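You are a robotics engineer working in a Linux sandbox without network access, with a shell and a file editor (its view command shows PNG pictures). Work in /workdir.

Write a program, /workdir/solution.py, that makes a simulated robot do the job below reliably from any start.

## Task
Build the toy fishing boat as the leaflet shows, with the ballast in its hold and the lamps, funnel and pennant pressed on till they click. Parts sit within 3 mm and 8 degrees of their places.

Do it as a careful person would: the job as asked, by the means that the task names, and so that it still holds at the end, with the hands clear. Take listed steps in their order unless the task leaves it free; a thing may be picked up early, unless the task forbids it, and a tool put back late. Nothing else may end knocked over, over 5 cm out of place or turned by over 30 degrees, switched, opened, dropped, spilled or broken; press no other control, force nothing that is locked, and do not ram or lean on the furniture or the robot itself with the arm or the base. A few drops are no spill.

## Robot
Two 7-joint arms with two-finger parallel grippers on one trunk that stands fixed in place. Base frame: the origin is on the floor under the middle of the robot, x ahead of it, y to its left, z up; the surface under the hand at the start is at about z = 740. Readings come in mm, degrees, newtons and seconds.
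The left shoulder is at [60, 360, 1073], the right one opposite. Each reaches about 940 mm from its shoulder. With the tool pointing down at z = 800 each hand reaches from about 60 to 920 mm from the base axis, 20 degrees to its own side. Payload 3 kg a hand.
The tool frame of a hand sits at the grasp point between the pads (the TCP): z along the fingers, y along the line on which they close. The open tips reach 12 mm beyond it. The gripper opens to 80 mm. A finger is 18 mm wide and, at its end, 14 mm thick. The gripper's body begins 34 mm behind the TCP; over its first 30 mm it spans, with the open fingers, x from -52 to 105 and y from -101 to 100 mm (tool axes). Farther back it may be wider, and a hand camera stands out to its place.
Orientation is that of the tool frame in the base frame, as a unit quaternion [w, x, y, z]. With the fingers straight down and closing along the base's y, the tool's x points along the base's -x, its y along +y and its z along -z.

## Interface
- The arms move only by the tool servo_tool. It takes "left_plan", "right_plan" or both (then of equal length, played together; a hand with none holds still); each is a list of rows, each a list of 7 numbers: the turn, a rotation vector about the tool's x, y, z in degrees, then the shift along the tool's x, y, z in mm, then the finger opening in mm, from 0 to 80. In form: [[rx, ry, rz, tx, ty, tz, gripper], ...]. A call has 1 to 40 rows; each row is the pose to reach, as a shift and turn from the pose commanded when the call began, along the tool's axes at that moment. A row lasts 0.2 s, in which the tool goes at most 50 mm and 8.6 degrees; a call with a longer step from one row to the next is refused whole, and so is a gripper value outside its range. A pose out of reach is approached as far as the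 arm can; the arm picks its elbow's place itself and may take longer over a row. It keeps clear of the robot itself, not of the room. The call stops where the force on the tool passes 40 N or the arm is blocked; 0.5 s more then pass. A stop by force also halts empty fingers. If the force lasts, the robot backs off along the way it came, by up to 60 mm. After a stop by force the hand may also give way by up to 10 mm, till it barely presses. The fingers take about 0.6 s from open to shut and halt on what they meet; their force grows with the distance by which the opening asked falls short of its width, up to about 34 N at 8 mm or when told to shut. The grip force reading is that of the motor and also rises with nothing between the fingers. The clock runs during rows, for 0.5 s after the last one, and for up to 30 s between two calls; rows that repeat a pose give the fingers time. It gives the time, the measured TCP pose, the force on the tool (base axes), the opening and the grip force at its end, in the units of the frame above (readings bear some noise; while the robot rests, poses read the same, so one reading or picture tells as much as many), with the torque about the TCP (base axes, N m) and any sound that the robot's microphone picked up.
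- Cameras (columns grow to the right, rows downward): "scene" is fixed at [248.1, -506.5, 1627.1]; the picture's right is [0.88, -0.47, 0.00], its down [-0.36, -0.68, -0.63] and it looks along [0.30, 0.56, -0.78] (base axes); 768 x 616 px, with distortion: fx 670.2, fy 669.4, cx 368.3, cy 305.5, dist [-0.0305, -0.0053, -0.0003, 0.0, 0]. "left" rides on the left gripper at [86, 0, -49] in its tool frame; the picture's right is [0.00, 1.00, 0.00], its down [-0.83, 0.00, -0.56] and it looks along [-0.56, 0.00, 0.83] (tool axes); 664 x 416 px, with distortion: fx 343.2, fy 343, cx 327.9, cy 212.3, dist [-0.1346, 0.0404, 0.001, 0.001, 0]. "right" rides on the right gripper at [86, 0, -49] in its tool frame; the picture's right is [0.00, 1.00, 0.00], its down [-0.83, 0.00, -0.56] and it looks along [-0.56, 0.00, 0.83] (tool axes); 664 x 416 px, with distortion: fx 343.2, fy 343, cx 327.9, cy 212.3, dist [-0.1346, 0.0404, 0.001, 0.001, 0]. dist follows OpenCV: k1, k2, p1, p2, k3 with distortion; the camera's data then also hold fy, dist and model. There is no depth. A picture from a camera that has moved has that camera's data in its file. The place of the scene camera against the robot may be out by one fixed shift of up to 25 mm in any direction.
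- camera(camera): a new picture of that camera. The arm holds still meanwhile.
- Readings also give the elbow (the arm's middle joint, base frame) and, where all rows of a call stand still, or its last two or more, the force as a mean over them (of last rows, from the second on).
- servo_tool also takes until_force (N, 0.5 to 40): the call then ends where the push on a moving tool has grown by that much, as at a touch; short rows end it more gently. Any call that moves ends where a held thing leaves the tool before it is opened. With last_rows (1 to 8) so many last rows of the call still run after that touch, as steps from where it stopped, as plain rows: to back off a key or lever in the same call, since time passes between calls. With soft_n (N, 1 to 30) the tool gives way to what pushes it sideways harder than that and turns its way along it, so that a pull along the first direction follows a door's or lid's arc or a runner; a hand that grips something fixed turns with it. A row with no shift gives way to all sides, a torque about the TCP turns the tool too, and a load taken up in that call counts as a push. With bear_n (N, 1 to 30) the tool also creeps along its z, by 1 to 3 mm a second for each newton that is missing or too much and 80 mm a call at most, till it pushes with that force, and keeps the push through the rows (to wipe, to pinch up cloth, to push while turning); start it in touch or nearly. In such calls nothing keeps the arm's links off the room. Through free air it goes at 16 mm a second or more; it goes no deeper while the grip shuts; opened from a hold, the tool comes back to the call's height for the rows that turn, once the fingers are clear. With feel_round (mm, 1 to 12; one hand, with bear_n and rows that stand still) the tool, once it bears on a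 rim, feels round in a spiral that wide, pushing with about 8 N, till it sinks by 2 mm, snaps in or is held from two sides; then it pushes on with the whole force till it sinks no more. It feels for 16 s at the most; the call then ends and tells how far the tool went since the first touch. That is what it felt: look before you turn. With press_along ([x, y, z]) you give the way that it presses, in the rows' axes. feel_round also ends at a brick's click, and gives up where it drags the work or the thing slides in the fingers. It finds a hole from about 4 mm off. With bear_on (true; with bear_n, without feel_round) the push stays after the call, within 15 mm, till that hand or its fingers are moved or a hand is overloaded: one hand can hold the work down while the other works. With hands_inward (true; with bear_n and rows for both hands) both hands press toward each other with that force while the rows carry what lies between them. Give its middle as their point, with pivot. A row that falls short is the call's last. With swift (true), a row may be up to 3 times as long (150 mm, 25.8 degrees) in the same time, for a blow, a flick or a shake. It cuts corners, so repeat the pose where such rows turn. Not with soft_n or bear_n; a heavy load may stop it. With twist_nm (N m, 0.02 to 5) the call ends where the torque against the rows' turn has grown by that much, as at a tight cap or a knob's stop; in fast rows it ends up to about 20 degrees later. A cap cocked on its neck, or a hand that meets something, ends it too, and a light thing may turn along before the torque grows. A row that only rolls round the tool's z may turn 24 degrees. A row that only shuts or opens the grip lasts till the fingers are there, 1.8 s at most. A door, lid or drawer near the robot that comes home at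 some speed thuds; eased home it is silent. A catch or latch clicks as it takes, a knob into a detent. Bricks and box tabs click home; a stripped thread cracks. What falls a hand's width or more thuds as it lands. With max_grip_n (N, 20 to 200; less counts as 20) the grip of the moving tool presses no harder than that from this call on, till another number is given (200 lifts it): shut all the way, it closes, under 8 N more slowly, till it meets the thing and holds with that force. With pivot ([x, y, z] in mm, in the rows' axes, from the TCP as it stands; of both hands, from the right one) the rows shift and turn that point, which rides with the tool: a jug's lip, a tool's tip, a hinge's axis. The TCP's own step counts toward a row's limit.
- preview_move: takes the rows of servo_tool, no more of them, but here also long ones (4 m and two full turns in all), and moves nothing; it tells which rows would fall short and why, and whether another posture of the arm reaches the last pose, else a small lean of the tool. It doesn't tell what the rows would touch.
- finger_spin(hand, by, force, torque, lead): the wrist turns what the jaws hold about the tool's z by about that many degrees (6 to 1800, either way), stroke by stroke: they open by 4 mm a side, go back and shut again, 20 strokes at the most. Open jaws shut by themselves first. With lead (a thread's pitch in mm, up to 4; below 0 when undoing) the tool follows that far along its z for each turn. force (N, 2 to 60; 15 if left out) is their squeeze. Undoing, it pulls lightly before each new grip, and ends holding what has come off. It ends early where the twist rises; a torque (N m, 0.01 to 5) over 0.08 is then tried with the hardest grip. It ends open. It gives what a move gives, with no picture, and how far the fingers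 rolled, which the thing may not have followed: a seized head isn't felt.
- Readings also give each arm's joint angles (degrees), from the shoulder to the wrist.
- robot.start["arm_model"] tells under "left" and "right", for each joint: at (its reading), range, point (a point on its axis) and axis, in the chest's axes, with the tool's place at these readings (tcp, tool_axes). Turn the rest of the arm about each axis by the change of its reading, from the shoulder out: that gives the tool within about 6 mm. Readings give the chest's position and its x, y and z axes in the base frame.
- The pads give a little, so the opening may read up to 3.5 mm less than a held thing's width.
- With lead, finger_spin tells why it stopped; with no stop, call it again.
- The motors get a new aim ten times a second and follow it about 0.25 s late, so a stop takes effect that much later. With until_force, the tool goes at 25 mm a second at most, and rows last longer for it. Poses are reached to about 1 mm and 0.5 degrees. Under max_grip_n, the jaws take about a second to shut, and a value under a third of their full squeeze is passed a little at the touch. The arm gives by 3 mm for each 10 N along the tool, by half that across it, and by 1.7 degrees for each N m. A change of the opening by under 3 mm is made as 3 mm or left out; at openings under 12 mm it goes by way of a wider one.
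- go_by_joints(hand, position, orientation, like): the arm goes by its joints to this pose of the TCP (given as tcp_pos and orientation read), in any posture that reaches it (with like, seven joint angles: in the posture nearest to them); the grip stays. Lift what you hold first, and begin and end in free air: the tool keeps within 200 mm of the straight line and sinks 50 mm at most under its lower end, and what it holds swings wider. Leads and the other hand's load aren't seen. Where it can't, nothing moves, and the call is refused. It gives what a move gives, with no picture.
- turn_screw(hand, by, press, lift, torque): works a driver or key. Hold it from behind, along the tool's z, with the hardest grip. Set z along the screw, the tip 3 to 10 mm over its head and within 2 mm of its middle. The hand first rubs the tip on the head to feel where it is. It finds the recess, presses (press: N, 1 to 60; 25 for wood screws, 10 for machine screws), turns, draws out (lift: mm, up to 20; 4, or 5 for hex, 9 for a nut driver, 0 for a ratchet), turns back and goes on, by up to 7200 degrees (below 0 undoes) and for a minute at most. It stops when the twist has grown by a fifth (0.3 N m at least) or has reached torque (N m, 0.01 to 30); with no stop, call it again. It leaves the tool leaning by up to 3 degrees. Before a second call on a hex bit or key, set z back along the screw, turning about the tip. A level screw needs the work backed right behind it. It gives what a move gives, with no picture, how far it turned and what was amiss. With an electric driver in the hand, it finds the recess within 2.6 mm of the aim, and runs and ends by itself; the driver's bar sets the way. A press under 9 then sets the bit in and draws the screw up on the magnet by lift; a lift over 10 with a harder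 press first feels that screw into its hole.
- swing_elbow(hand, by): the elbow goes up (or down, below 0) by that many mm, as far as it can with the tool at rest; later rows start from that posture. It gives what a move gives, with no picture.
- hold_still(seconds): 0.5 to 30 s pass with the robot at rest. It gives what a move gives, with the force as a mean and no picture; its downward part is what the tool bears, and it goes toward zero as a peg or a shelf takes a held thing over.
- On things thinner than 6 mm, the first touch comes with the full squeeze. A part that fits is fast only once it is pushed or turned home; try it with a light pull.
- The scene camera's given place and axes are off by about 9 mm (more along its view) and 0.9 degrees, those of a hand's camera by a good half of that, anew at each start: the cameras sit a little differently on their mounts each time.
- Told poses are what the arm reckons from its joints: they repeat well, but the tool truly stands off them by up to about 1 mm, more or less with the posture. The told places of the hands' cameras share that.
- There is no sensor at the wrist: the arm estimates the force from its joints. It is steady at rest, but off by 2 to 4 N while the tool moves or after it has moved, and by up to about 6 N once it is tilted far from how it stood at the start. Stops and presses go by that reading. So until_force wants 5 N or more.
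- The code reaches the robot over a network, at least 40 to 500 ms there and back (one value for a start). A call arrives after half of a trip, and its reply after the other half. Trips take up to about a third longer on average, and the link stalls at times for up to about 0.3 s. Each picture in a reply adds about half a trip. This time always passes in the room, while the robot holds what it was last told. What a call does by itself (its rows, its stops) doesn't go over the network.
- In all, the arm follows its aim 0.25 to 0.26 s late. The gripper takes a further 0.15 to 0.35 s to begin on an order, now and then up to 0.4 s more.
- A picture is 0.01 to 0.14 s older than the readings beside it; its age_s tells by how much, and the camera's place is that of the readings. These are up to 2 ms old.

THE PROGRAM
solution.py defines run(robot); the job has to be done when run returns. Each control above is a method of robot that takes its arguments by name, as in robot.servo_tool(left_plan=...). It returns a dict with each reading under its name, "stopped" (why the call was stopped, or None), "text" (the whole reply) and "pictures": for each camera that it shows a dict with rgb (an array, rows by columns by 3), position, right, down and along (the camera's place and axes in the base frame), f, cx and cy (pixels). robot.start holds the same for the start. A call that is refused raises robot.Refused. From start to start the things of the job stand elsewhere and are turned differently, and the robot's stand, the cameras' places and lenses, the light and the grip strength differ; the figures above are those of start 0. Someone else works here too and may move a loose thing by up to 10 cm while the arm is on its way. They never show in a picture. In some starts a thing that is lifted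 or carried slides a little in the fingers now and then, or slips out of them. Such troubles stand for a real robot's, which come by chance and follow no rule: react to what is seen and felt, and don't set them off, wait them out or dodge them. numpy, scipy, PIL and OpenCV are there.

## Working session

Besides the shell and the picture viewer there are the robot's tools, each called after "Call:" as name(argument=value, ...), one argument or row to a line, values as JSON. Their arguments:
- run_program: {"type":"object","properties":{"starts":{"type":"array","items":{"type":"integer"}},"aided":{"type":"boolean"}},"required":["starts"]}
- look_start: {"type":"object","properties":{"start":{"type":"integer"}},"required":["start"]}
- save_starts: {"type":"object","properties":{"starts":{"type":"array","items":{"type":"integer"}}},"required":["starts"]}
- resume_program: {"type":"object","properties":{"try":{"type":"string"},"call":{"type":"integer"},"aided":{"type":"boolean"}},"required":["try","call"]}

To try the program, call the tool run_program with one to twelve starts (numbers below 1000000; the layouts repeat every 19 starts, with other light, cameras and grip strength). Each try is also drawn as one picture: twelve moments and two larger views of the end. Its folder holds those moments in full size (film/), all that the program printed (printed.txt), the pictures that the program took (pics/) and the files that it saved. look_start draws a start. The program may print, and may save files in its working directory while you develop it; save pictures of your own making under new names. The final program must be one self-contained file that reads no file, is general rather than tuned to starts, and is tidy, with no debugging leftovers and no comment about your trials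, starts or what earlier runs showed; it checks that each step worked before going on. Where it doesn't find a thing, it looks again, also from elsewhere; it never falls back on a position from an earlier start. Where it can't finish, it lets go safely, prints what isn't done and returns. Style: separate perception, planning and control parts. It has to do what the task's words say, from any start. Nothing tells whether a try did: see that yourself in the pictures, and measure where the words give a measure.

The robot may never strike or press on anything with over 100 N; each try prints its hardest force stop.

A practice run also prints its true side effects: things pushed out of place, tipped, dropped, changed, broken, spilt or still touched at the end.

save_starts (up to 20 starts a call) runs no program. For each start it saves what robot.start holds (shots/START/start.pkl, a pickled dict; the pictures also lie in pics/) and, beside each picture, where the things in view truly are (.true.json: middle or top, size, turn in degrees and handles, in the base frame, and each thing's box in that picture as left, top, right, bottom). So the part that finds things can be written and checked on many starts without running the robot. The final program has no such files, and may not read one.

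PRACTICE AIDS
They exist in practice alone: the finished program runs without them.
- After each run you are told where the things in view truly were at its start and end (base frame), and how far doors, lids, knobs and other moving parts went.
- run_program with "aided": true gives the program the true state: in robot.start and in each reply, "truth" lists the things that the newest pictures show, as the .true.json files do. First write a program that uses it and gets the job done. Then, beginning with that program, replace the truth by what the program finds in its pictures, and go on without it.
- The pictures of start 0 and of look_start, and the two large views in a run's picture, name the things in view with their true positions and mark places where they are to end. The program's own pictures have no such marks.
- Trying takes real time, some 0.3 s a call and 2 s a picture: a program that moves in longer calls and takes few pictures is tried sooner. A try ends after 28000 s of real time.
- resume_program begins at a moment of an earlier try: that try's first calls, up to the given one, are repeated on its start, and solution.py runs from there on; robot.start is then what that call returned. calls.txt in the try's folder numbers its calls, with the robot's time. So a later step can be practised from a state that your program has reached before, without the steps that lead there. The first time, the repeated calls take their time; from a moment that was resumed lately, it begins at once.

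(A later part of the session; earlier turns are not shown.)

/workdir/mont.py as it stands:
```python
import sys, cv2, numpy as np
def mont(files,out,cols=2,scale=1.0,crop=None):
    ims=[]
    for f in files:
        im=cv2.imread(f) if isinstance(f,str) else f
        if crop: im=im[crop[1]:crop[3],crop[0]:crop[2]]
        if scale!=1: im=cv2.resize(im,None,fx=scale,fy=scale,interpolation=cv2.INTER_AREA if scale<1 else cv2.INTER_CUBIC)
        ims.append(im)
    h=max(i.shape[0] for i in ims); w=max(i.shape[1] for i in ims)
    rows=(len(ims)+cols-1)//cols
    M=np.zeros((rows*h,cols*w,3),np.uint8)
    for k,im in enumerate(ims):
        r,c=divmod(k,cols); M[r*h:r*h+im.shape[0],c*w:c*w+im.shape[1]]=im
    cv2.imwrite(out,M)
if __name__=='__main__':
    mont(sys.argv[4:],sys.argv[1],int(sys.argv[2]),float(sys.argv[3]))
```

Call:
run_program(
  starts=[0],
  aided=true,
)

```text
start 0: the program ran to its end; ended at 17 s after 20 calls; force stops 0; side effects: none; picture: runs/002_start0/film.png
truly, at the start (base frame, mm): ballast weight middle [717.0, -320.0, 750.0], turned 56.0 degrees; hatch cover middle [543.0, -148.0, 751.0], turned 68.0 degrees; deck house middle [468.0, 300.0, 752.0], turned 79.0 degrees; wheelhouse middle [679.0, 399.0, 753.0], turned 76.0 degrees; wheelhouse roof middle [468.0, 108.0, 744.0], turned -25.0 degrees; net drum middle [700.0, 325.0, 755.0], turned 121.0 degrees; toy lifebuoy middle [784.0, 209.0, 745.0], turned 125.0 degrees; mast middle [660.0, -197.0, 809.0], turned -61.0 degrees; lookout tub middle [453.0, -150.0, 747.0], turned -123.0 degrees; roof lamp middle [381.0, 26.0, 747.0], turned 42.0 degrees; port lamp middle [576.0, -337.0, 747.0], turned 30.0 degrees; starboard lamp middle [738.0, -99.0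, 747.0], turned 138.0 degrees; ship funnel middle [805.0, 288.0, 752.0], turned 45.0 degrees; pennant middle [576.0, -271.0, 745.0], turned 109.0 degrees; toy hull middle [610.0, 100.0, 809.0], turned -90.0 degrees; mast block middle [660.0, -197.0, 754.0], turned -61.0 degrees
truly, at the end (base frame, mm): ballast weight middle [717.0, -320.0, 750.0], turned 56.0 degrees; hatch cover middle [543.0, -148.0, 751.0], turned 68.0 degrees; deck house middle [468.0, 300.0, 752.0], turned 79.0 degrees; wheelhouse middle [679.0, 399.0, 753.0], turned 76.0 degrees; wheelhouse roof middle [468.0, 108.0, 744.0], turned -25.0 degrees; net drum middle [700.0, 325.0, 755.0], turned 121.0 degrees; toy lifebuoy middle [784.0, 209.0, 745.0], turned 125.0 degrees; mast middle [660.0, -197.0, 809.0], turned -61.0 degrees; lookout tub middle [453.0, -150.0, 747.0], turned -123.0 degrees; roof lamp middle [381.0, 26.0, 747.0], turned 42.0 degrees; port lamp middle [576.0, -337.0, 747.0], turned 30.0 degrees; starboard lamp middle [738.0, -99.0, 747.0], turned 138.0 degrees; ship funnel middle [805.0, 288.0, 752.0], turned 45.0 degrees; pennant middle [576.0, -271.0, 745.0], turned 109.0 degrees; toy hull middle [610.0, 100.0, 809.0], turned -90.0 degrees; leaflet middle [943.0, 104.0, 873.0], turned -90.0 degrees
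d 0.0 degrees; no clear posture reaches the last pose from here)', 'right hand would fall short': 'row 1 (row 1: the arm is stretched; short by 348.0 mm and 0.0 degrees; no clear posture reaches the last pose from here)', 'truth': [{'name': 'ballast weight', 'centre': [717.0, -320.0, 750.0], 'size': [50.0, 38.0, 20.0], 'yaw': 56.0, 'tilt': 0, 'foot_top_z': [740.0, 760.0]}, {'name': 'hatch cover', 'centre': [543.0, -148.0, 751.0], 'size': [58.0, 48.0, 23.0], 'yaw': 68.0, 'tilt': 0, 'foot_top_z': [740.0, 763.0]}, {'name': 'deck house', 'centre': [468.0, 300.0, 752.0], 'size': [90.0, 52.0, 24.0], 'yaw': 79.0, 'tilt': 0, 'foot_top_z': [740.0, 764.0]}, {'name': 'wheelhouse', 'centre': [679.0, 399.0, 753.0], 'size': [42.0, 42.0, 26.0], 'yaw': 76.0, 'tilt': 0, 'foot_top_z': [740.0, 766.0]}, {'name': 'wheelhouse roof', 'centre': [468.0, 108.0, 744.0], 'size': [50.0, 50.0, 9.0], 'yaw': -25.0, 'tilt': 0, 'foot_top_z': [740.0, 749.0]}, {'name': 'net drum', 'centre': [700.0, 325.0, 755.0], 'size': [30.0, 64.0, 30.0], 'yaw': 121.0, 'tilt': 0, 'foot_top_z': [740.0, 770.0]}, {'name': 'toy lifebuoy', 'centre': [784.0, 209.0, 745.0], 'size': [36.0, 36.0, 10.0], 'yaw': 125.0, 'tilt': 0, 'foot_top_z': [740.0, 750.0]}, {'name': 'mast', 'centre': [660.0, -197.0, 809.0], 'size': [12.0, 12.0, 122.0], 'yaw': -61.0, 'tilt': 0, 'foot_top_z': [748.0, 870.0]}, {'name': 'lookout tub', 'centre': [453.0, -150.0, 747.0], 'size': [24.0, 24.0, 14.0], 'yaw': -123.0, 'tilt': 0, 'foot_top_z': [740.0, 754.0]}, {'name': 'roof lamp', 'centre': [381.0, 26.0, 747.0], 'size': [14.0, 14.0, 20.0], 'yaw': 42.0, 'tilt': 91, 'foot_top_z': [740.0, 754.0]}, {'name': 'port lamp', 'centre': [576.0, -337.0, 747.0], 'size': [14.0, 14.0, 20.0], 'yaw': 30.0, 'tilt': 91, 'foot_top_z': [740.0, 754.0]}, {'name': 'starboard lamp',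 'centre': [738.0, -99.0, 747.0], 'size': [14.0, 14.0, 20.0], 'yaw': 138.0, 'tilt': 91, 'foot_top_z': [740.0, 754.0]}, {'name': 'ship funnel', 'centre': [805.0, 288.0, 752.0], 'size': [24.0, 24.0, 38.0], 'yaw': 45.0, 'tilt': 90, 'foot_top_z': [740.0, 764.0]}, {'name': 'pennant', 'centre': [576.0, -271.0, 745.0], 'size': [42.0, 15.0, 35.0], 'yaw': 109.0, 'tilt': 99, 'foot_top_z': [732.0, 758.0]}, {'name': 'toy hull', 'centre': [610.0, 100.0, 809.0], 'size': [350.0, 110.0, 113.0], 'yaw': -90.0, 'tilt': 0, 'foot_top_z': [752.0, 865.0]}, {'name': 'leaflet', 'centre': [943.0, 104.0, 873.0], 'size': [420.0, 193.0, 265.0], 'yaw': -90.0, 'tilt': 0, 'foot_top_z': [740.0, 1005.0]}], 'pictures': {}}
```

Call:
look_start(
  start=3,
)

```text
clock: 0.0
left_tcp_pos: [530.2, 216.7, 1018.9]
left_orientation: [0.001, 0.0, 1.0, 0.0]
left_force: [0.0, 0.0, 0.0]
left_torque: [0.0, 0.0, 0.0]
left_width: 80.1
left_grip_force: 0.1
left_joint angles: [10.0, -6.0, 6.9, 133.7, 0.9, 52.2, 16.3]
left_elbow: [105.8, 342.0, 1396.0]
right_tcp_pos: [499.9, -276.8, 1086.0]
right_orientation: [0.0, 0.0, 1.0, 0.0]
right_force: [0.0, 0.0, 0.0]
right_torque: [0.0, 0.0, 0.0]
right_width: 80.1
right_grip_force: 0.1
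right_joint angles: [5.7, -18.0, 4.6, 135.7, 1.6, 62.2, 9.3]
right_elbow: [40.1, -355.0, 1399.0]
chest position: [0.1, -0.1, 1072.8]
chest axes: [[1.0, 0.0004, 0.0], [-0.0004, 1.0, 0.0], [0.0, 0.0, 1.0]]
pictures: runs/003_start3/pics/000_scene.png, runs/003_start3/pics/000_right.png, runs/003_start3/pics/000_left.png
```

```bash
cd /workdir; ls -R runs/002_start0; cat runs/002_start0/calls.txt; cut -c1-400 runs/002_start0/printed.txt
```

```text
runs/002_start0:
calls.txt
film
film.png
pics
printed.txt
shots.pkl
solution.py

runs/002_start0/film:
00_0s.png
01_0s.png
02_6s.png
03_6s.png
04_6s.png
05_6s.png
06_12s.png
07_12s.png
08_12s.png
09_12s.png
10_17s.png
11_17s.png

runs/002_start0/pics:
000_left.json
000_left.png
000_right.json
000_right.png
000_scene.json
000_scene.png
003_right.json
003_right.png
006_right.json
006_right.png
008_right.json
008_right.png
010_right.json
010_right.png
012_right.json
012_right.png
015_right.json
015_right.png
017_right.json
017_right.png
019_right.json
019_right.png
021_right.json
021_right.png
1 1.6 s servo_tool
2 3.9 s servo_tool
3 4.0 s camera
4 5.5 s servo_tool
5 5.6 s camera
6 7.4 s servo_tool
7 7.4 s camera
8 8.3 s servo_tool
9 8.4 s camera
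10 10.3 s servo_tool
11 10.3 s camera
12 11.9 s servo_tool
13 11.9 s camera
14 13.5 s servo_tool
15 13.6 s camera
16 15.1 s servo_tool
17 15.2 s camera
18 16.7 s servo_tool
19 16.8 s camera
20 16.8 s preview_move
left [ 450.  450. 1080.] [449.5, 450.3, 1080.1] None [] 1.6
clock: 1.6
left_tcp_pos: [449.5, 450.3, 1080.1]
left_orientation: [0.0, 0.0, 1.0, -0.001]
left_force: [0.4, -0.9, 0.5]
left_torque: [0.13, 0.05, 0.05]
left_width: 79.9
left_grip_force: 0.0
left_joint angles: [-4.4, -26.6, -8.0, 144.0, -4.0, 62.4, -9.7]
left_elbow: [-9.0, 366.0, 1391.9]
right_tcp_pos: [406.7, -53.8, 1079.9]
right_orientation: [0.0, 0.0, 1.0, 0.0]
right_force: [-1.9, 0.7, -1.2]
right_torque: [-0.16, -0.14, 0.12]
right_width: 79.9
right_grip_force: 0.0
right_joint angles: [31.8, -15.1, 9.1, 133.7, 2.7, 61.3, 39.3]
right_elbow: [50.1, -350.9, 1398.9]
left joints allow a turn about the tool's z of: [250.0, -180.0]
chest position: [-0.0, 0.0, 1073.1]
chest axes: [[1.0, 0.0001, 0.0], [-0.0001, 1.0, 0.0], [0.0, 0.0, 1.0]]
right [ 700.  -30. 1050.] [700.1, -30.6, 1049.4] None [] 3.9
right [ 700.  100. 1050.] [699.5, 100.4, 1049.8] None [] 5.5
right [ 700.  230. 1050.] [699.2, 204.8, 1049.2] None [] 7.4
taken
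right [740. 230. 950.] [706.1, 203.7, 1026.8] None [] 8.3
right [740. 100. 950.] [706.2, 73.5, 1026.7] None [] 10.3
right [740. -30. 950.] [707.0, -56.4, 1026.9] None [] 11.9
right [610. -30. 930.] [576.5, -56.7, 1006.7] None [] 13.5
right [610. 100. 930.] [576.3, 73.6, 1006.4] None [] 15.1
right [610. 220. 930.] [575.8, 193.7, 1007.0] None [] 16.7
{'stopped': None, 'text': 'right hand would fall short: row 1 (row 1: the arm is stretched; short by 348.0 mm and 0.0 degrees; no clear posture reaches the last pose from here)', 'right hand would fall short': 'row 1 (row 1: the arm is stretched; short by 348.0 mm and 0.0 degrees; no clear posture reaches the last pose from here)', 'truth': [{'name': 'ballast weight', 'centre': [717.0, -320.0, 750
```

View /workdir/runs/002_start0/film.png

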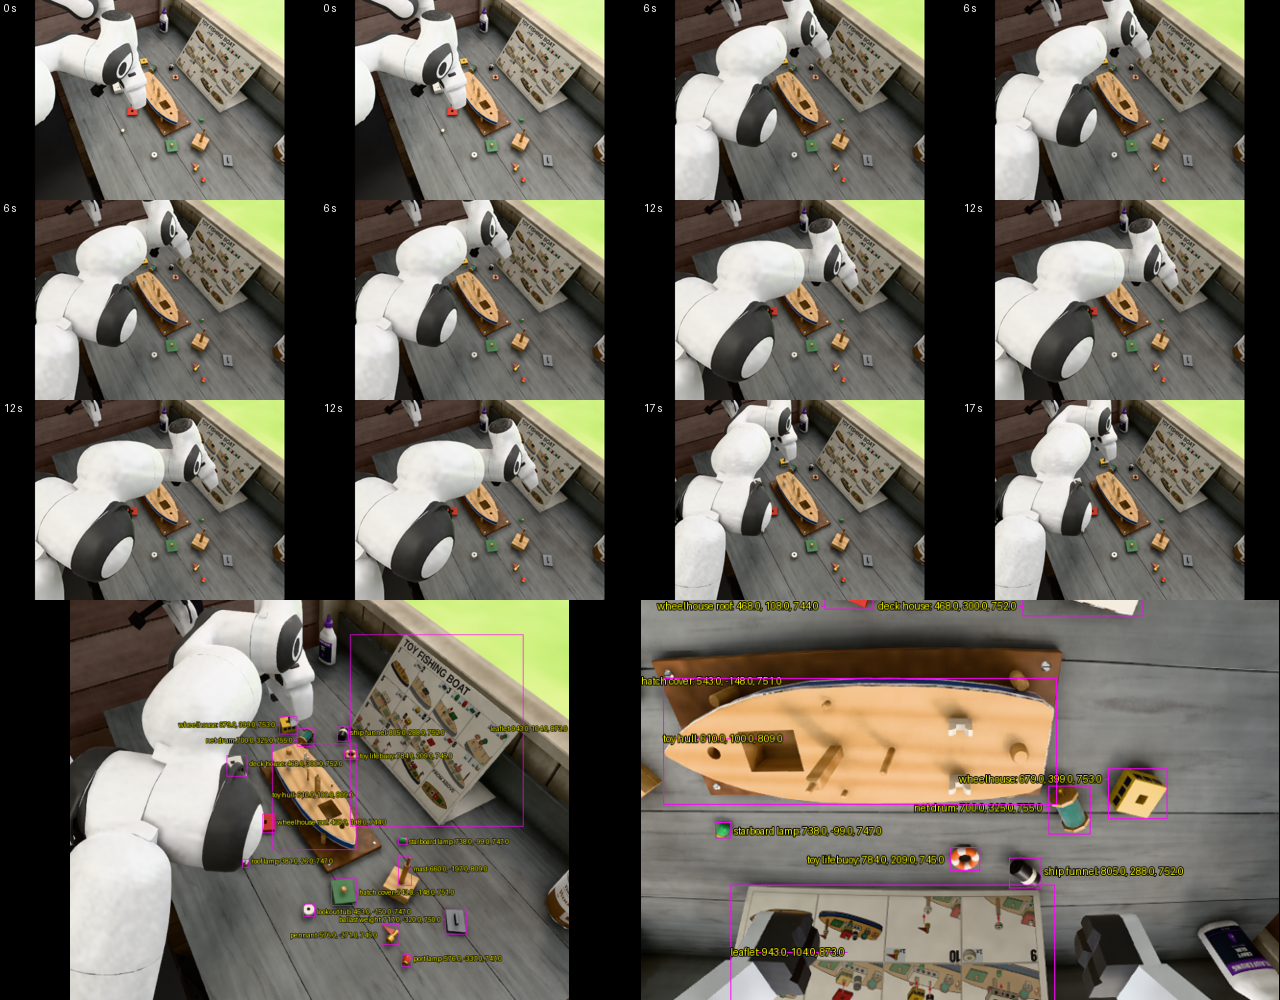

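```bash
cd /workdir; python3 - <<'E'
import cv2
from mont import mont
ims=[cv2.rotate(cv2.imread(f'runs/002_start0/pics/{k:03d}_right.png'),cv2.ROTATE_180) for k in (6,10,12,15)]
mont(ims,'v/a.png',2,1.45)
E
```

```text
(no output)
```

View /workdir/v/a.png

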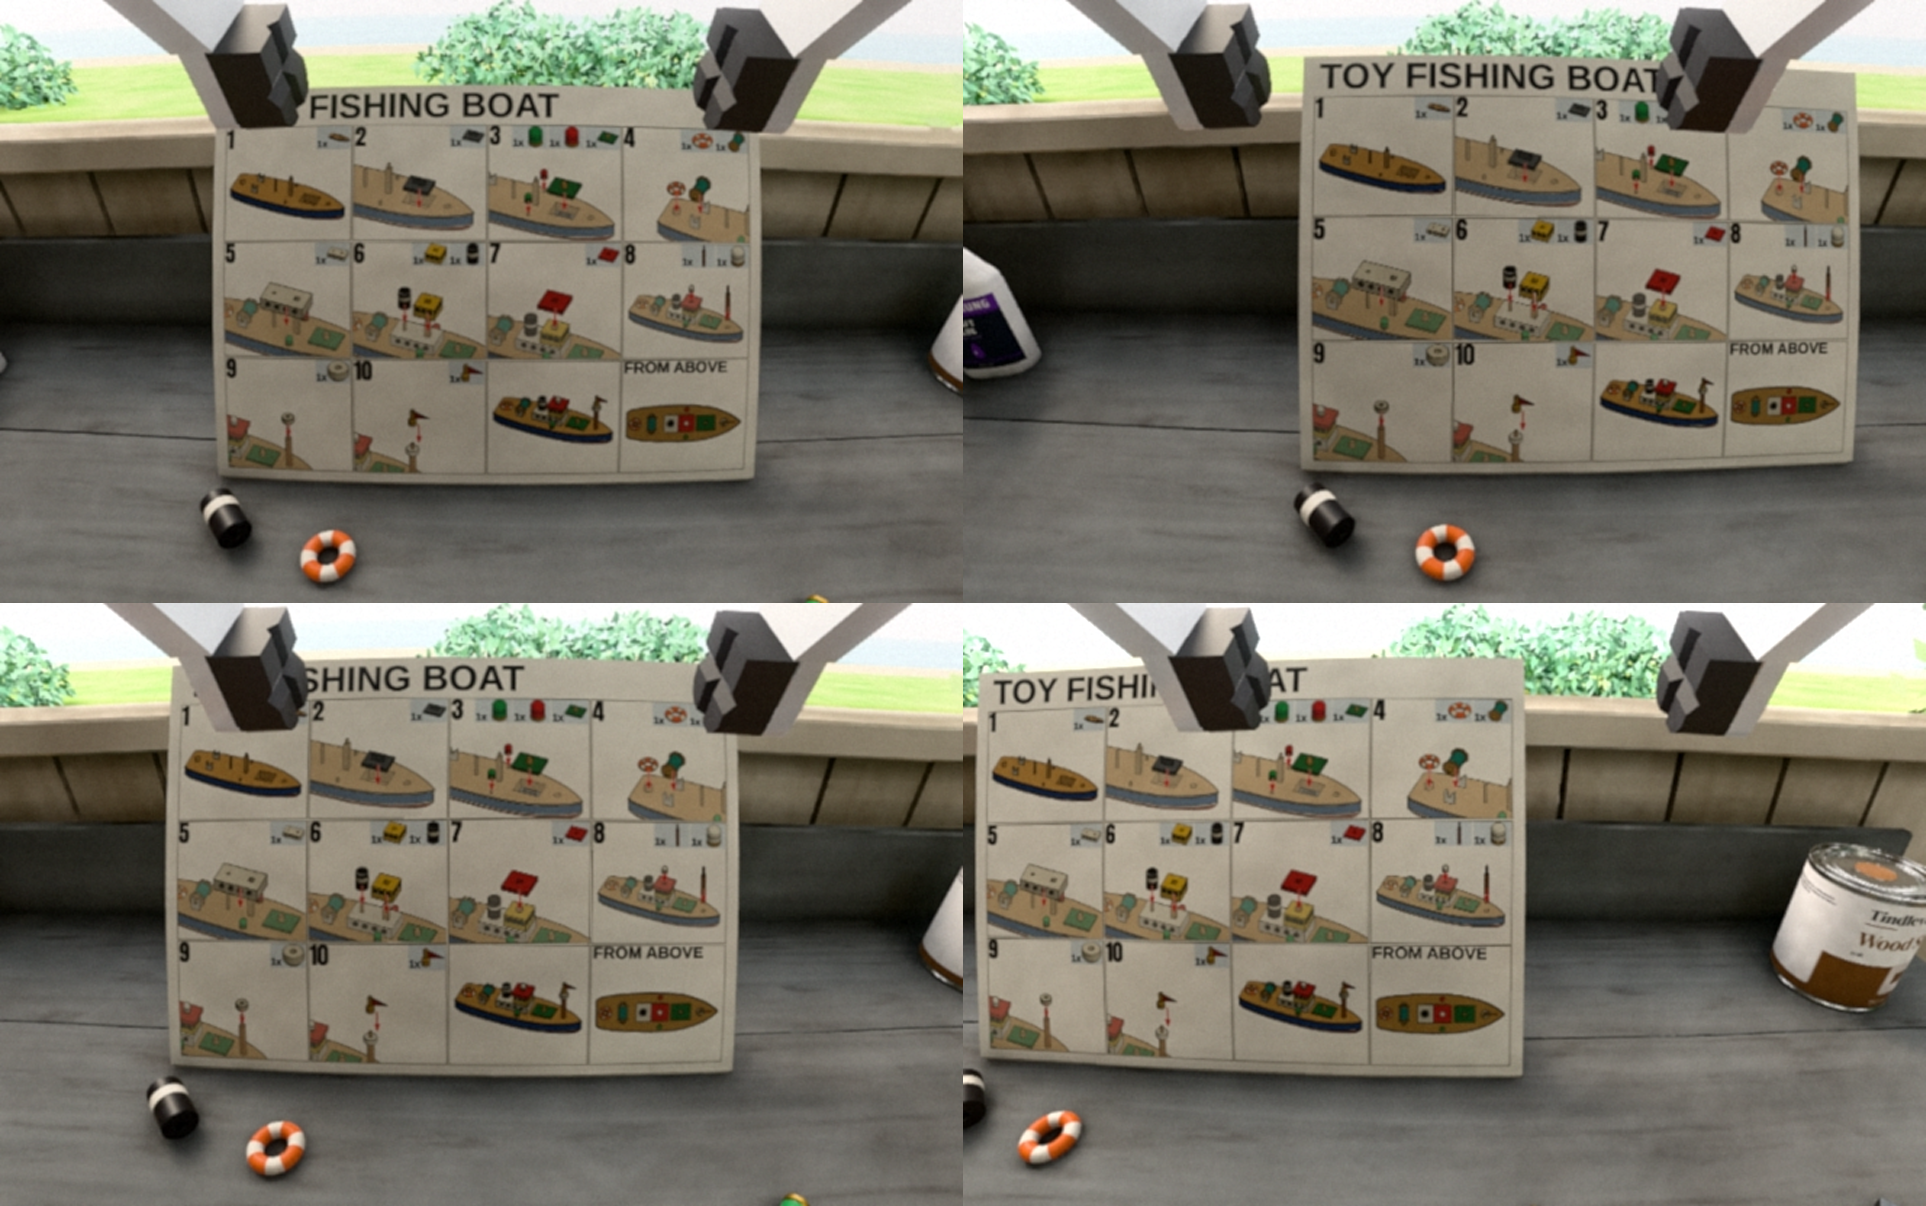

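```bash
cd /workdir; cat > lib0.py <<'E'
import numpy as np, pickle, time
from scipy.spatial.transform import Rotation as Rot

def q2R(q): return Rot.from_quat([q[1],q[2],q[3],q[0]]).as_matrix()
def rz(a): return Rot.from_euler('z',a,degrees=True).as_matrix()
def ry(a): return Rot.from_euler('y',a,degrees=True).as_matrix()
def rx(a): return Rot.from_euler('x',a,degrees=True).as_matrix()
DOWN=np.diag([-1.,1,-1])
SH=[]
class Arm:
    def __init__(s,robot,side):
        s.r=robot; s.side=side
        s.p=np.array(robot.start[side+'_tcp_pos'],float); s.R=q2R(robot.start[side+'_orientation']); s.g=robot.start[side+'_width']
        s.g=min(80,s.g)
    def go(s,p,R,g=None,step=40,**kw):
        p=np.array(p,float)
        if g is not None: s.g=g
        d=s.R.T@(p-s.p); rv=Rot.from_matrix(s.R.T@R).as_rotvec(degrees=True)
        n=int(max(np.ceil(np.linalg.norm(d)/step),np.ceil(np.linalg.norm(rv)/8),1))
        rows=[[*map(float,rv*(i+1)/n),*map(float,d*(i+1)/n),s.g] for i in range(n)]
        rows+= [rows[-1]]
        o=s.r.servo_tool(**{s.side+'_plan':rows},**kw)
        s.p=p; s.R=R
        pm=np.array(o[s.side+'_tcp_pos']); Rm=q2R(o[s.side+'_orientation'])
        ea=np.degrees(Rot.from_matrix(Rm.T@R).magnitude())
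        print(s.side,p.round(1),(pm-p).round(1),round(ea,2),o['stopped'],o['clock'],o[s.side+'_force'],o[s.side+'_width'],[l for l in o['text'].split('\n') if not l.startswith(('left_','right_','chest','clock'))])
        if np.linalg.norm(pm-p)>3 or ea>2 or o['stopped']: s.p=pm; s.R=Rm
        s.o=o
        return o
    def shot(s,tag=''):
        o=s.r.camera(camera=s.side); SH.append(dict(tag=tag,side=s.side,pic=o['pictures'][s.side],keys={k:v for k,v in o.items() if k!='pictures'},p=s.p,R=s.R)); return o
def save(): pickle.dump(SH,open('shots.pkl','wb'))
def truth(robot): return {t['name']:t for t in robot.start['truth']}
E
cat lib0.py > solution.py; cat >> solution.py <<'E'
def run(robot):
    R=Arm(robot,'right'); L=Arm(robot,'left')
    T=truth(robot)
    R.go([450,-350,1080],DOWN)
    L.go([700,260,1050],ry(-40)@DOWN)
    for z,x in ((945,870),(870,845),(825,825)):
        for y in (260,160,60,-40)[::1 if z!=870 else -1]:
            L.go([x-10,y,z],ry(-40)@DOWN); L.shot('leaf')
    L.go([700,0,1050],DOWN)
    print(L.o['text'])
    save()
E
```

```text
(no output)
```

Call:
run_program(
  starts=[0],
  aided=true,
)

```text
start 0: the program ran to its end; ended at 24 s after 27 calls; force stops 0; side effects: none; picture: runs/004_start0/film.png
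truly, at the start (base frame, mm): ballast weight middle [717.0, -320.0, 750.0], turned 56.0 degrees; hatch cover middle [543.0, -148.0, 751.0], turned 68.0 degrees; deck house middle [468.0, 300.0, 752.0], turned 79.0 degrees; wheelhouse middle [679.0, 399.0, 753.0], turned 76.0 degrees; wheelhouse roof middle [468.0, 108.0, 744.0], turned -25.0 degrees; net drum middle [700.0, 325.0, 755.0], turned 121.0 degrees; toy lifebuoy middle [784.0, 209.0, 745.0], turned 125.0 degrees; mast middle [660.0, -197.0, 809.0], turned -61.0 degrees; lookout tub middle [453.0, -150.0, 747.0], turned -123.0 degrees; roof lamp middle [381.0, 26.0, 747.0], turned 42.0 degrees; port lamp middle [576.0, -337.0, 747.0], turned 30.0 degrees; starboard lamp middle [738.0, -99.0, 747.0], turned 138.0 degrees; ship funnel middle [805.0, 288.0, 752.0], turned 45.0 degrees; pennant middle [576.0, -271.0, 745.0], turned 109.0 degrees; toy hull middle [610.0, 100.0, 809.0], turned -90.0 degrees; mast block middle [660.0, -197.0, 754.0], turned -61.0 degrees
truly, at the end (base frame, mm): ballast weight middle [717.0, -320.0, 750.0], turned 56.0 degrees; hatch cover middle [543.0, -148.0, 751.0], turned 68.0 degrees; deck house middle [468.0, 300.0, 752.0], turned 79.0 degrees; wheelhouse middle [679.0, 399.0, 753.0], turned 76.0 degrees; wheelhouse roof middle [468.0, 108.0, 744.0], turned -25.0 degrees; net drum middle [700.0, 325.0, 755.0], turned 121.0 degrees; toy lifebuoy middle [784.0, 209.0, 745.0], turned 125.0 degrees; mast middle [660.0, -197.0, 809.0], turned -61.0 degrees; lookout tub middle [453.0, -150.0, 747.0], turned -123.0 degrees; port lamp middle [576.0, -337.0, 747.0], turned 30.0 degrees; starboard lamp middle [738.0, -99.0, 747.0], turned 138.0 degrees; ship funnel middle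 [805.0, 288.0, 752.0], turned 45.0 degrees; pennant middle [576.0, -271.0, 745.0], turned 109.0 degrees; toy hull middle [610.0, 98.0, 809.0], turned -90.0 degrees; leaflet middle [943.0, 104.0, 873.0], turned -90.0 degrees; mast block middle [660.0, -197.0, 754.0], turned -61.0 degrees
] 0.23 None 13.5 [-0.4, -1.0, 1.6] 79.9 ["left joints allow a turn about the tool's z of: [280.0, -120.0]"]
left [835. 160. 870.] [-0.2  0.7 -0.1] 0.26 None 14.9 [0.0, -1.0, 2.0] 79.9 ["left joints allow a turn about the tool's z of: [280.0, -140.0]"]
left [835. 260. 870.] [-0.5  0.2 -0.4] 0.26 None 16.5 [0.6, -1.4, 1.6] 79.9 ["left joints allow a turn about the tool's z of: [270.0, -160.0]"]
left [815. 260. 825.] [-0.4 -0.3 -0.3] 0.26 None 17.7 [0.1, -0.4, 2.0] 79.9 ["left joints allow a turn about the tool's z of: [280.0, -170.0]"]
left [815. 160. 825.] [-0.5 -0.1 -0.1] 0.26 None 19.3 [0.4, -0.2, 2.4] 79.9 ["left joints allow a turn about the tool's z of: [290.0, -140.0]"]
left [815.  60. 825.] [ 2.4 14.6  2.1] 0.59 stopped in row 4 (left hand): the arm was blocked; the commanded pose is now the measured one 20.7 [0.6, -1.0, 2.4] 79.9 ["left joints allow a turn about the tool's z of: [290.0, -120.0]", 'the left forearm leant on something, up to 19 N', 'stops so far: 1', 'stopped in row 4 (left hand): the arm was blocked; the commanded pose is now the measured one']
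left [815. -40. 825.] [  6.  109.    5.9] 0.77 stopped in row 2 (left hand): the arm was blocked; the commanded pose is now the measured one 21.7 [-0.8, -0.8, 2.5] 79.9 ["left joints allow a turn about the tool's z of: [290.0, -120.0]", 'the left forearm leant on something, up to 20 N', 'stops so far: 2', 'stopped in row 2 (left hand): the arm was blocked; the commanded pose is now the measured one']
left [ 700.    0. 1050.] [ 0.   0.1 -1.1] 0.51 None 23.9 [0.4, -0.7, 1.1] 79.9 ["left joints allow a turn about the tool's z of: [260.0, -90.0]", 'the left forearm leant on something, up to 8 N', 'stops so far: 2']
clock: 23.9
left_tcp_pos: [700.0, 0.1, 1048.9]
left_orientation: [0.0, -0.002, 1.0, 0.004]
left_force: [0.4, -0.7, 1.1]
left_torque: [0.16, 0.01, -0.09]
left_width: 79.9
left_grip_force: 0.0
left_joint angles: [21.3, 37.2, 12.1, 68.5, -7.9, 75.3, 33.3]
left_elbow: [290.8, 251.0, 1275.9]
right_tcp_pos: [449.9, -350.4, 1080.2]
right_orientation: [0.0, 0.0, 1.0, 0.0]
right_force: [0.1, 2.6, 0.8]
right_torque: [-0.05, 0.15, 0.1]
right_width: 79.9
right_grip_force: 0.1
right_joint angles: [16.7, -29.1, -14.1, 145.5, -7.6, 63.2, 7.9]
right_elbow: [-15.0, -402.9, 1387.9]
left joints allow a turn about the tool's z of: [260.0, -90.0]
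the left forearm leant on something, up to 8 N
chest position: [-0.0, 0.0, 1073.1]
chest axes: [[1.0, 0.0, 0.0], [0.0, 1.0, 0.0], [0.0, 0.0, 1.0]]
stops so far: 2
```

```bash
cd /workdir; ls runs/004_start0/pics | grep png | tr '\n' ' '; python3 - <<'E'
import cv2,pickle
from mont import mont
S=pickle.load(open('runs/004_start0/shots.pkl','rb'))
ims=[cv2.rotate(s['pic']['rgb'][:,:,::-1],cv2.ROTATE_180) for s in S]
mont(ims,'v/a.png',3,0.95)
E
```

```text
000_left.png 000_right.png 000_scene.png 005_left.png 007_left.png 009_left.png 011_left.png 014_left.png 016_left.png 018_left.png 020_left.png 023_left.png 025_left.png 027_left.png 029_left.png 
```

View /workdir/v/a.png

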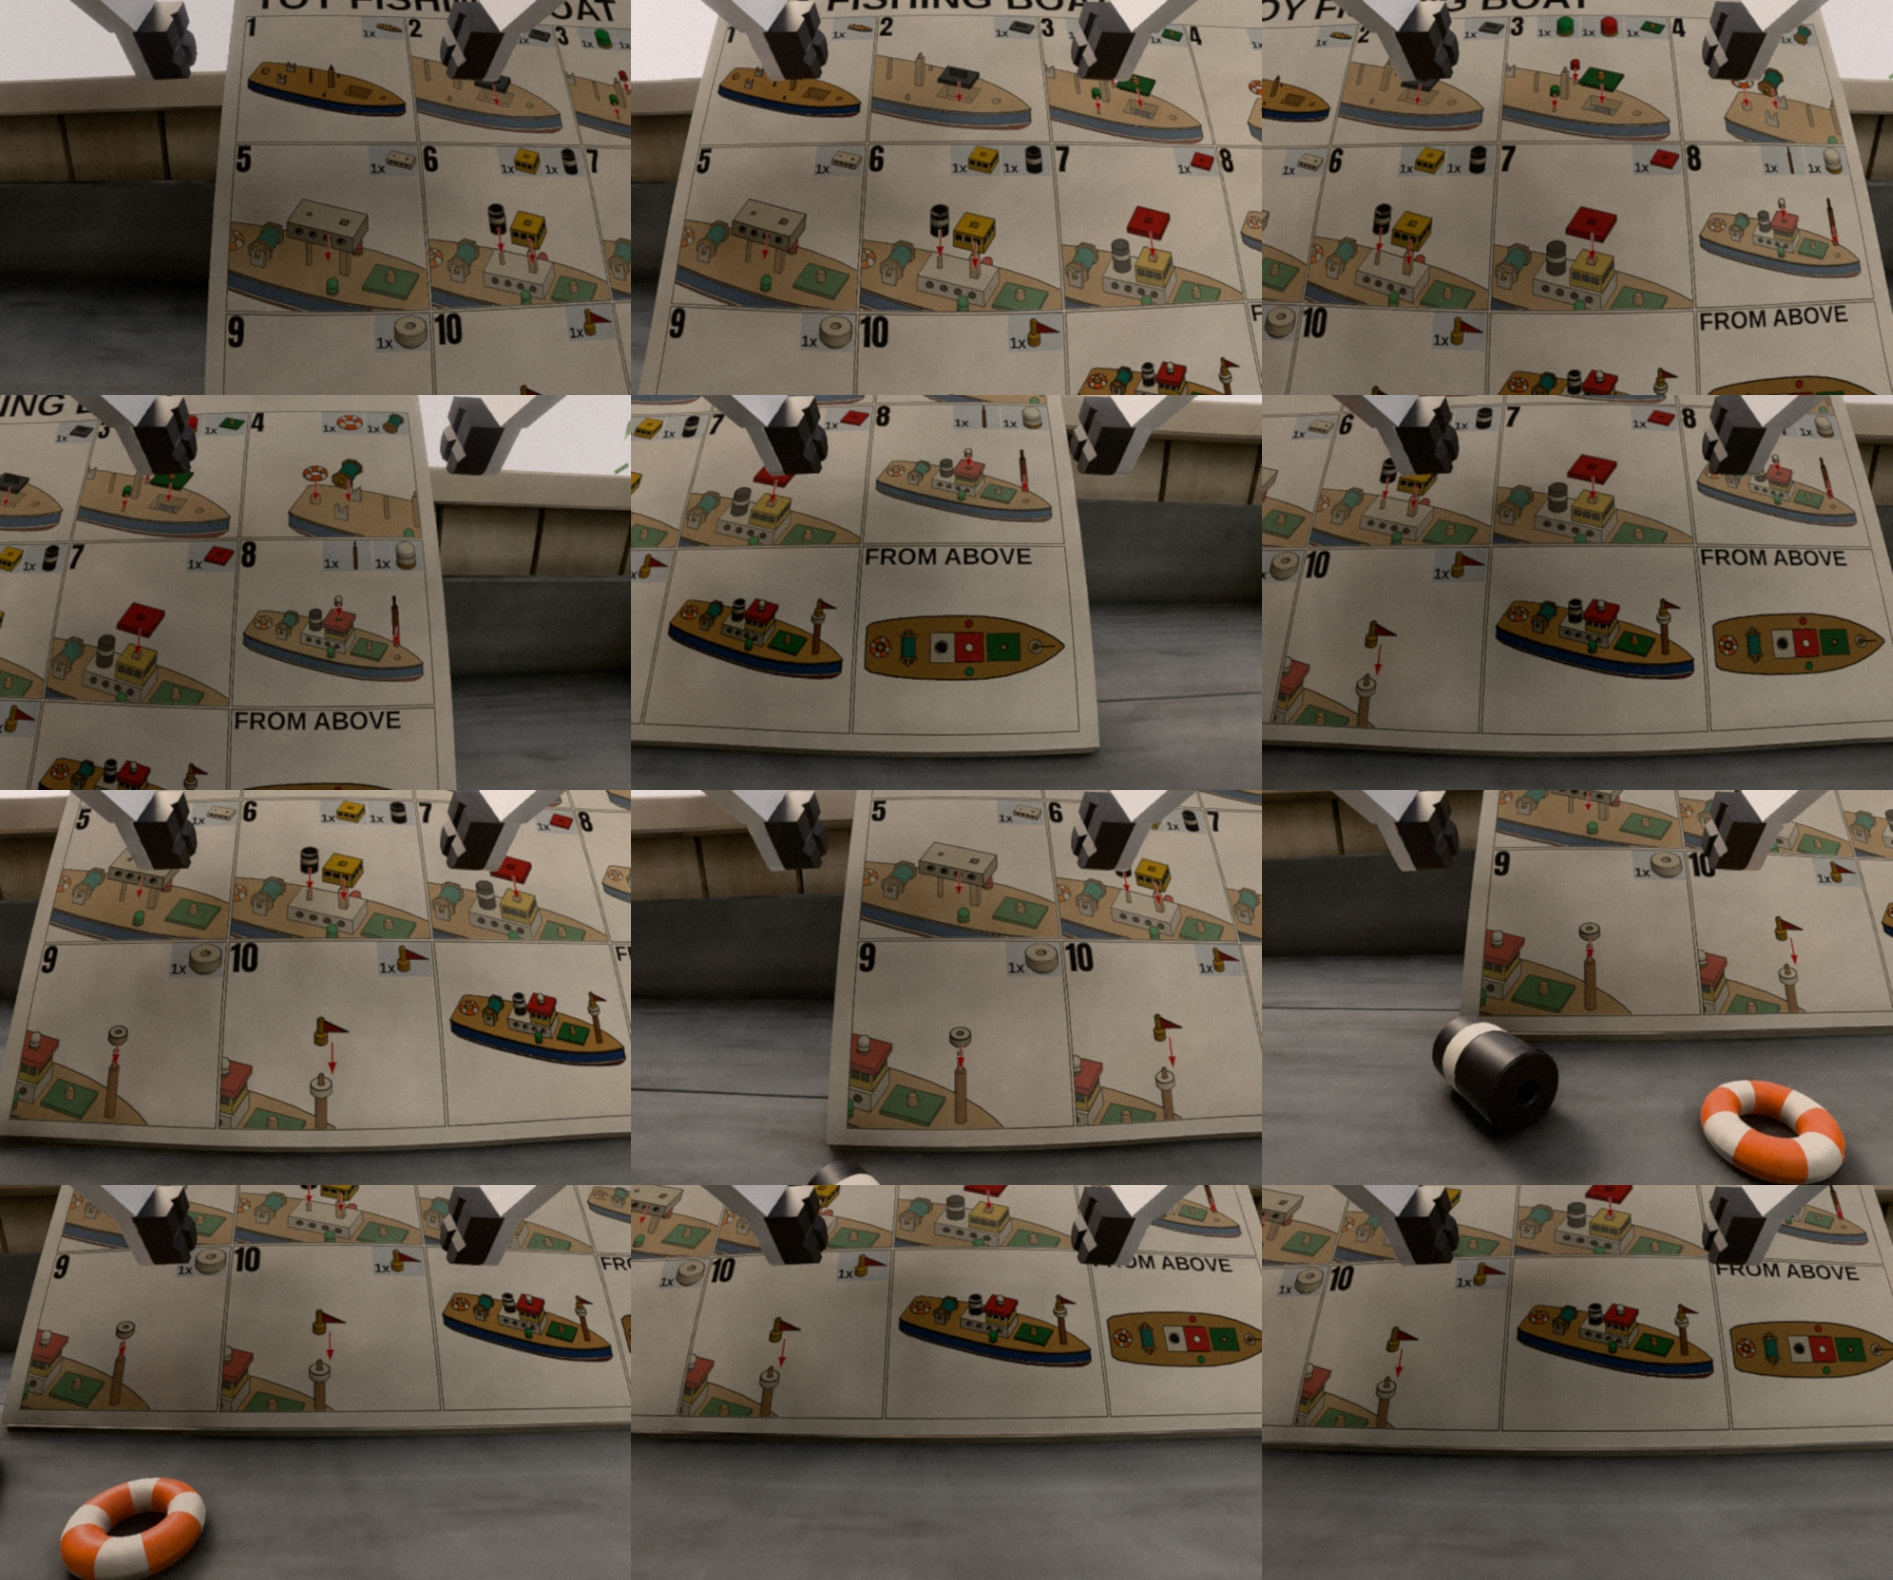

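View /workdir/runs/004_start0/film.png

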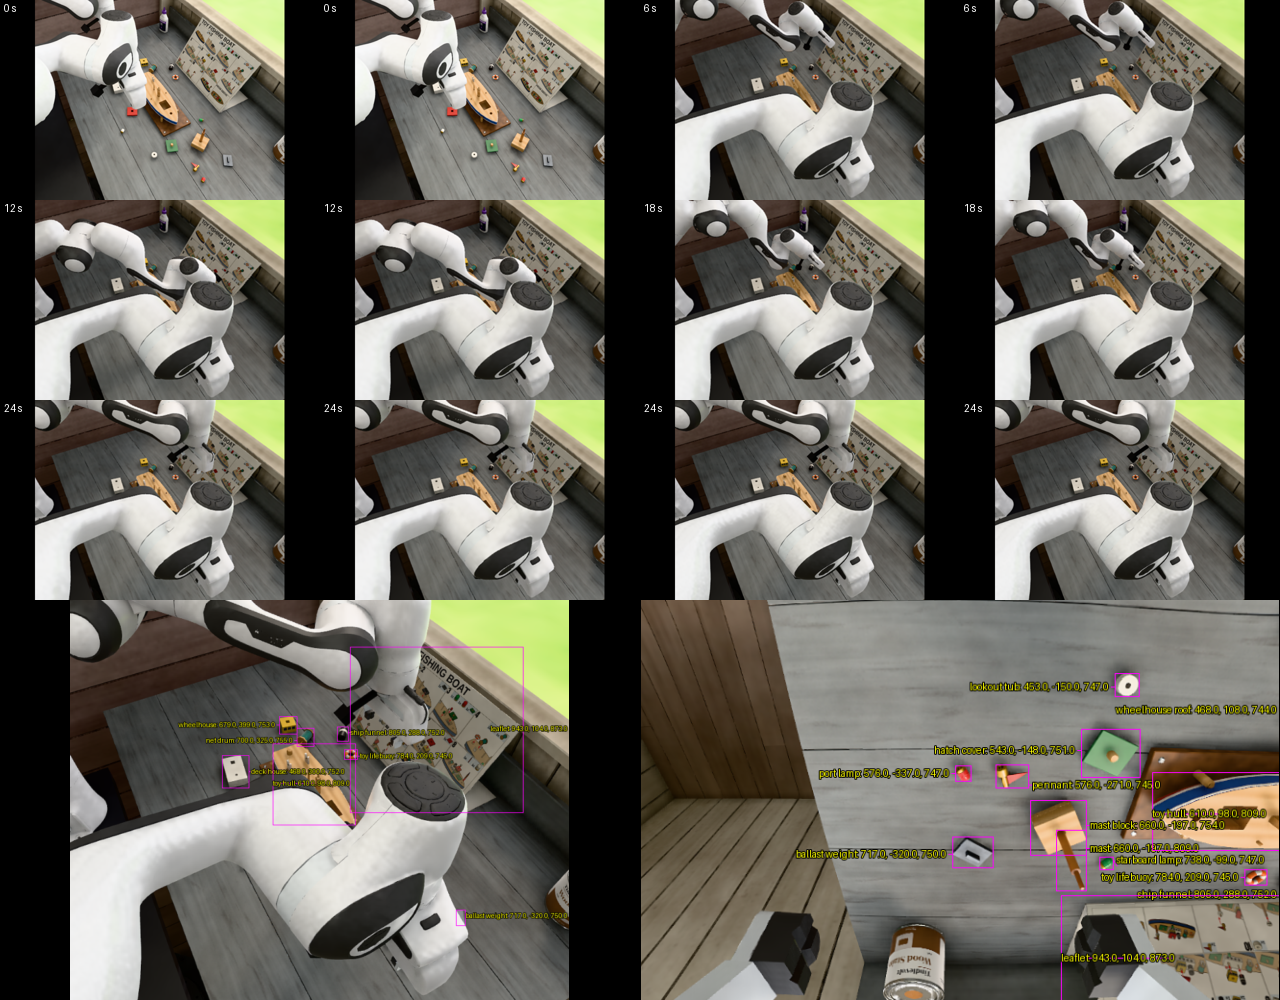

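```bash
cd /workdir; python3 - <<'E'
import cv2,pickle,numpy as np
from mont import mont
S=pickle.load(open('runs/004_start0/shots.pkl','rb'))
ims=[cv2.rotate(s['pic']['rgb'][:,:,::-1],cv2.ROTATE_180) for s in S]
def c(i,x,y,w=230,h=170):
    im=ims[i][y:y+h,x:x+w].astype(float); im=im/np.percentile(im,97)*235
    return np.clip(im,0,255).astype(np.uint8)
mont([c(0,235,160),c(1,235,160),c(2,235,160),c(3,235,160),c(4,20,160),c(4,240,160),c(3,240,0),c(2,240,0),c(6,220,170)],'v/a.png',3,2.8)
E
```

```text
(no output)
```

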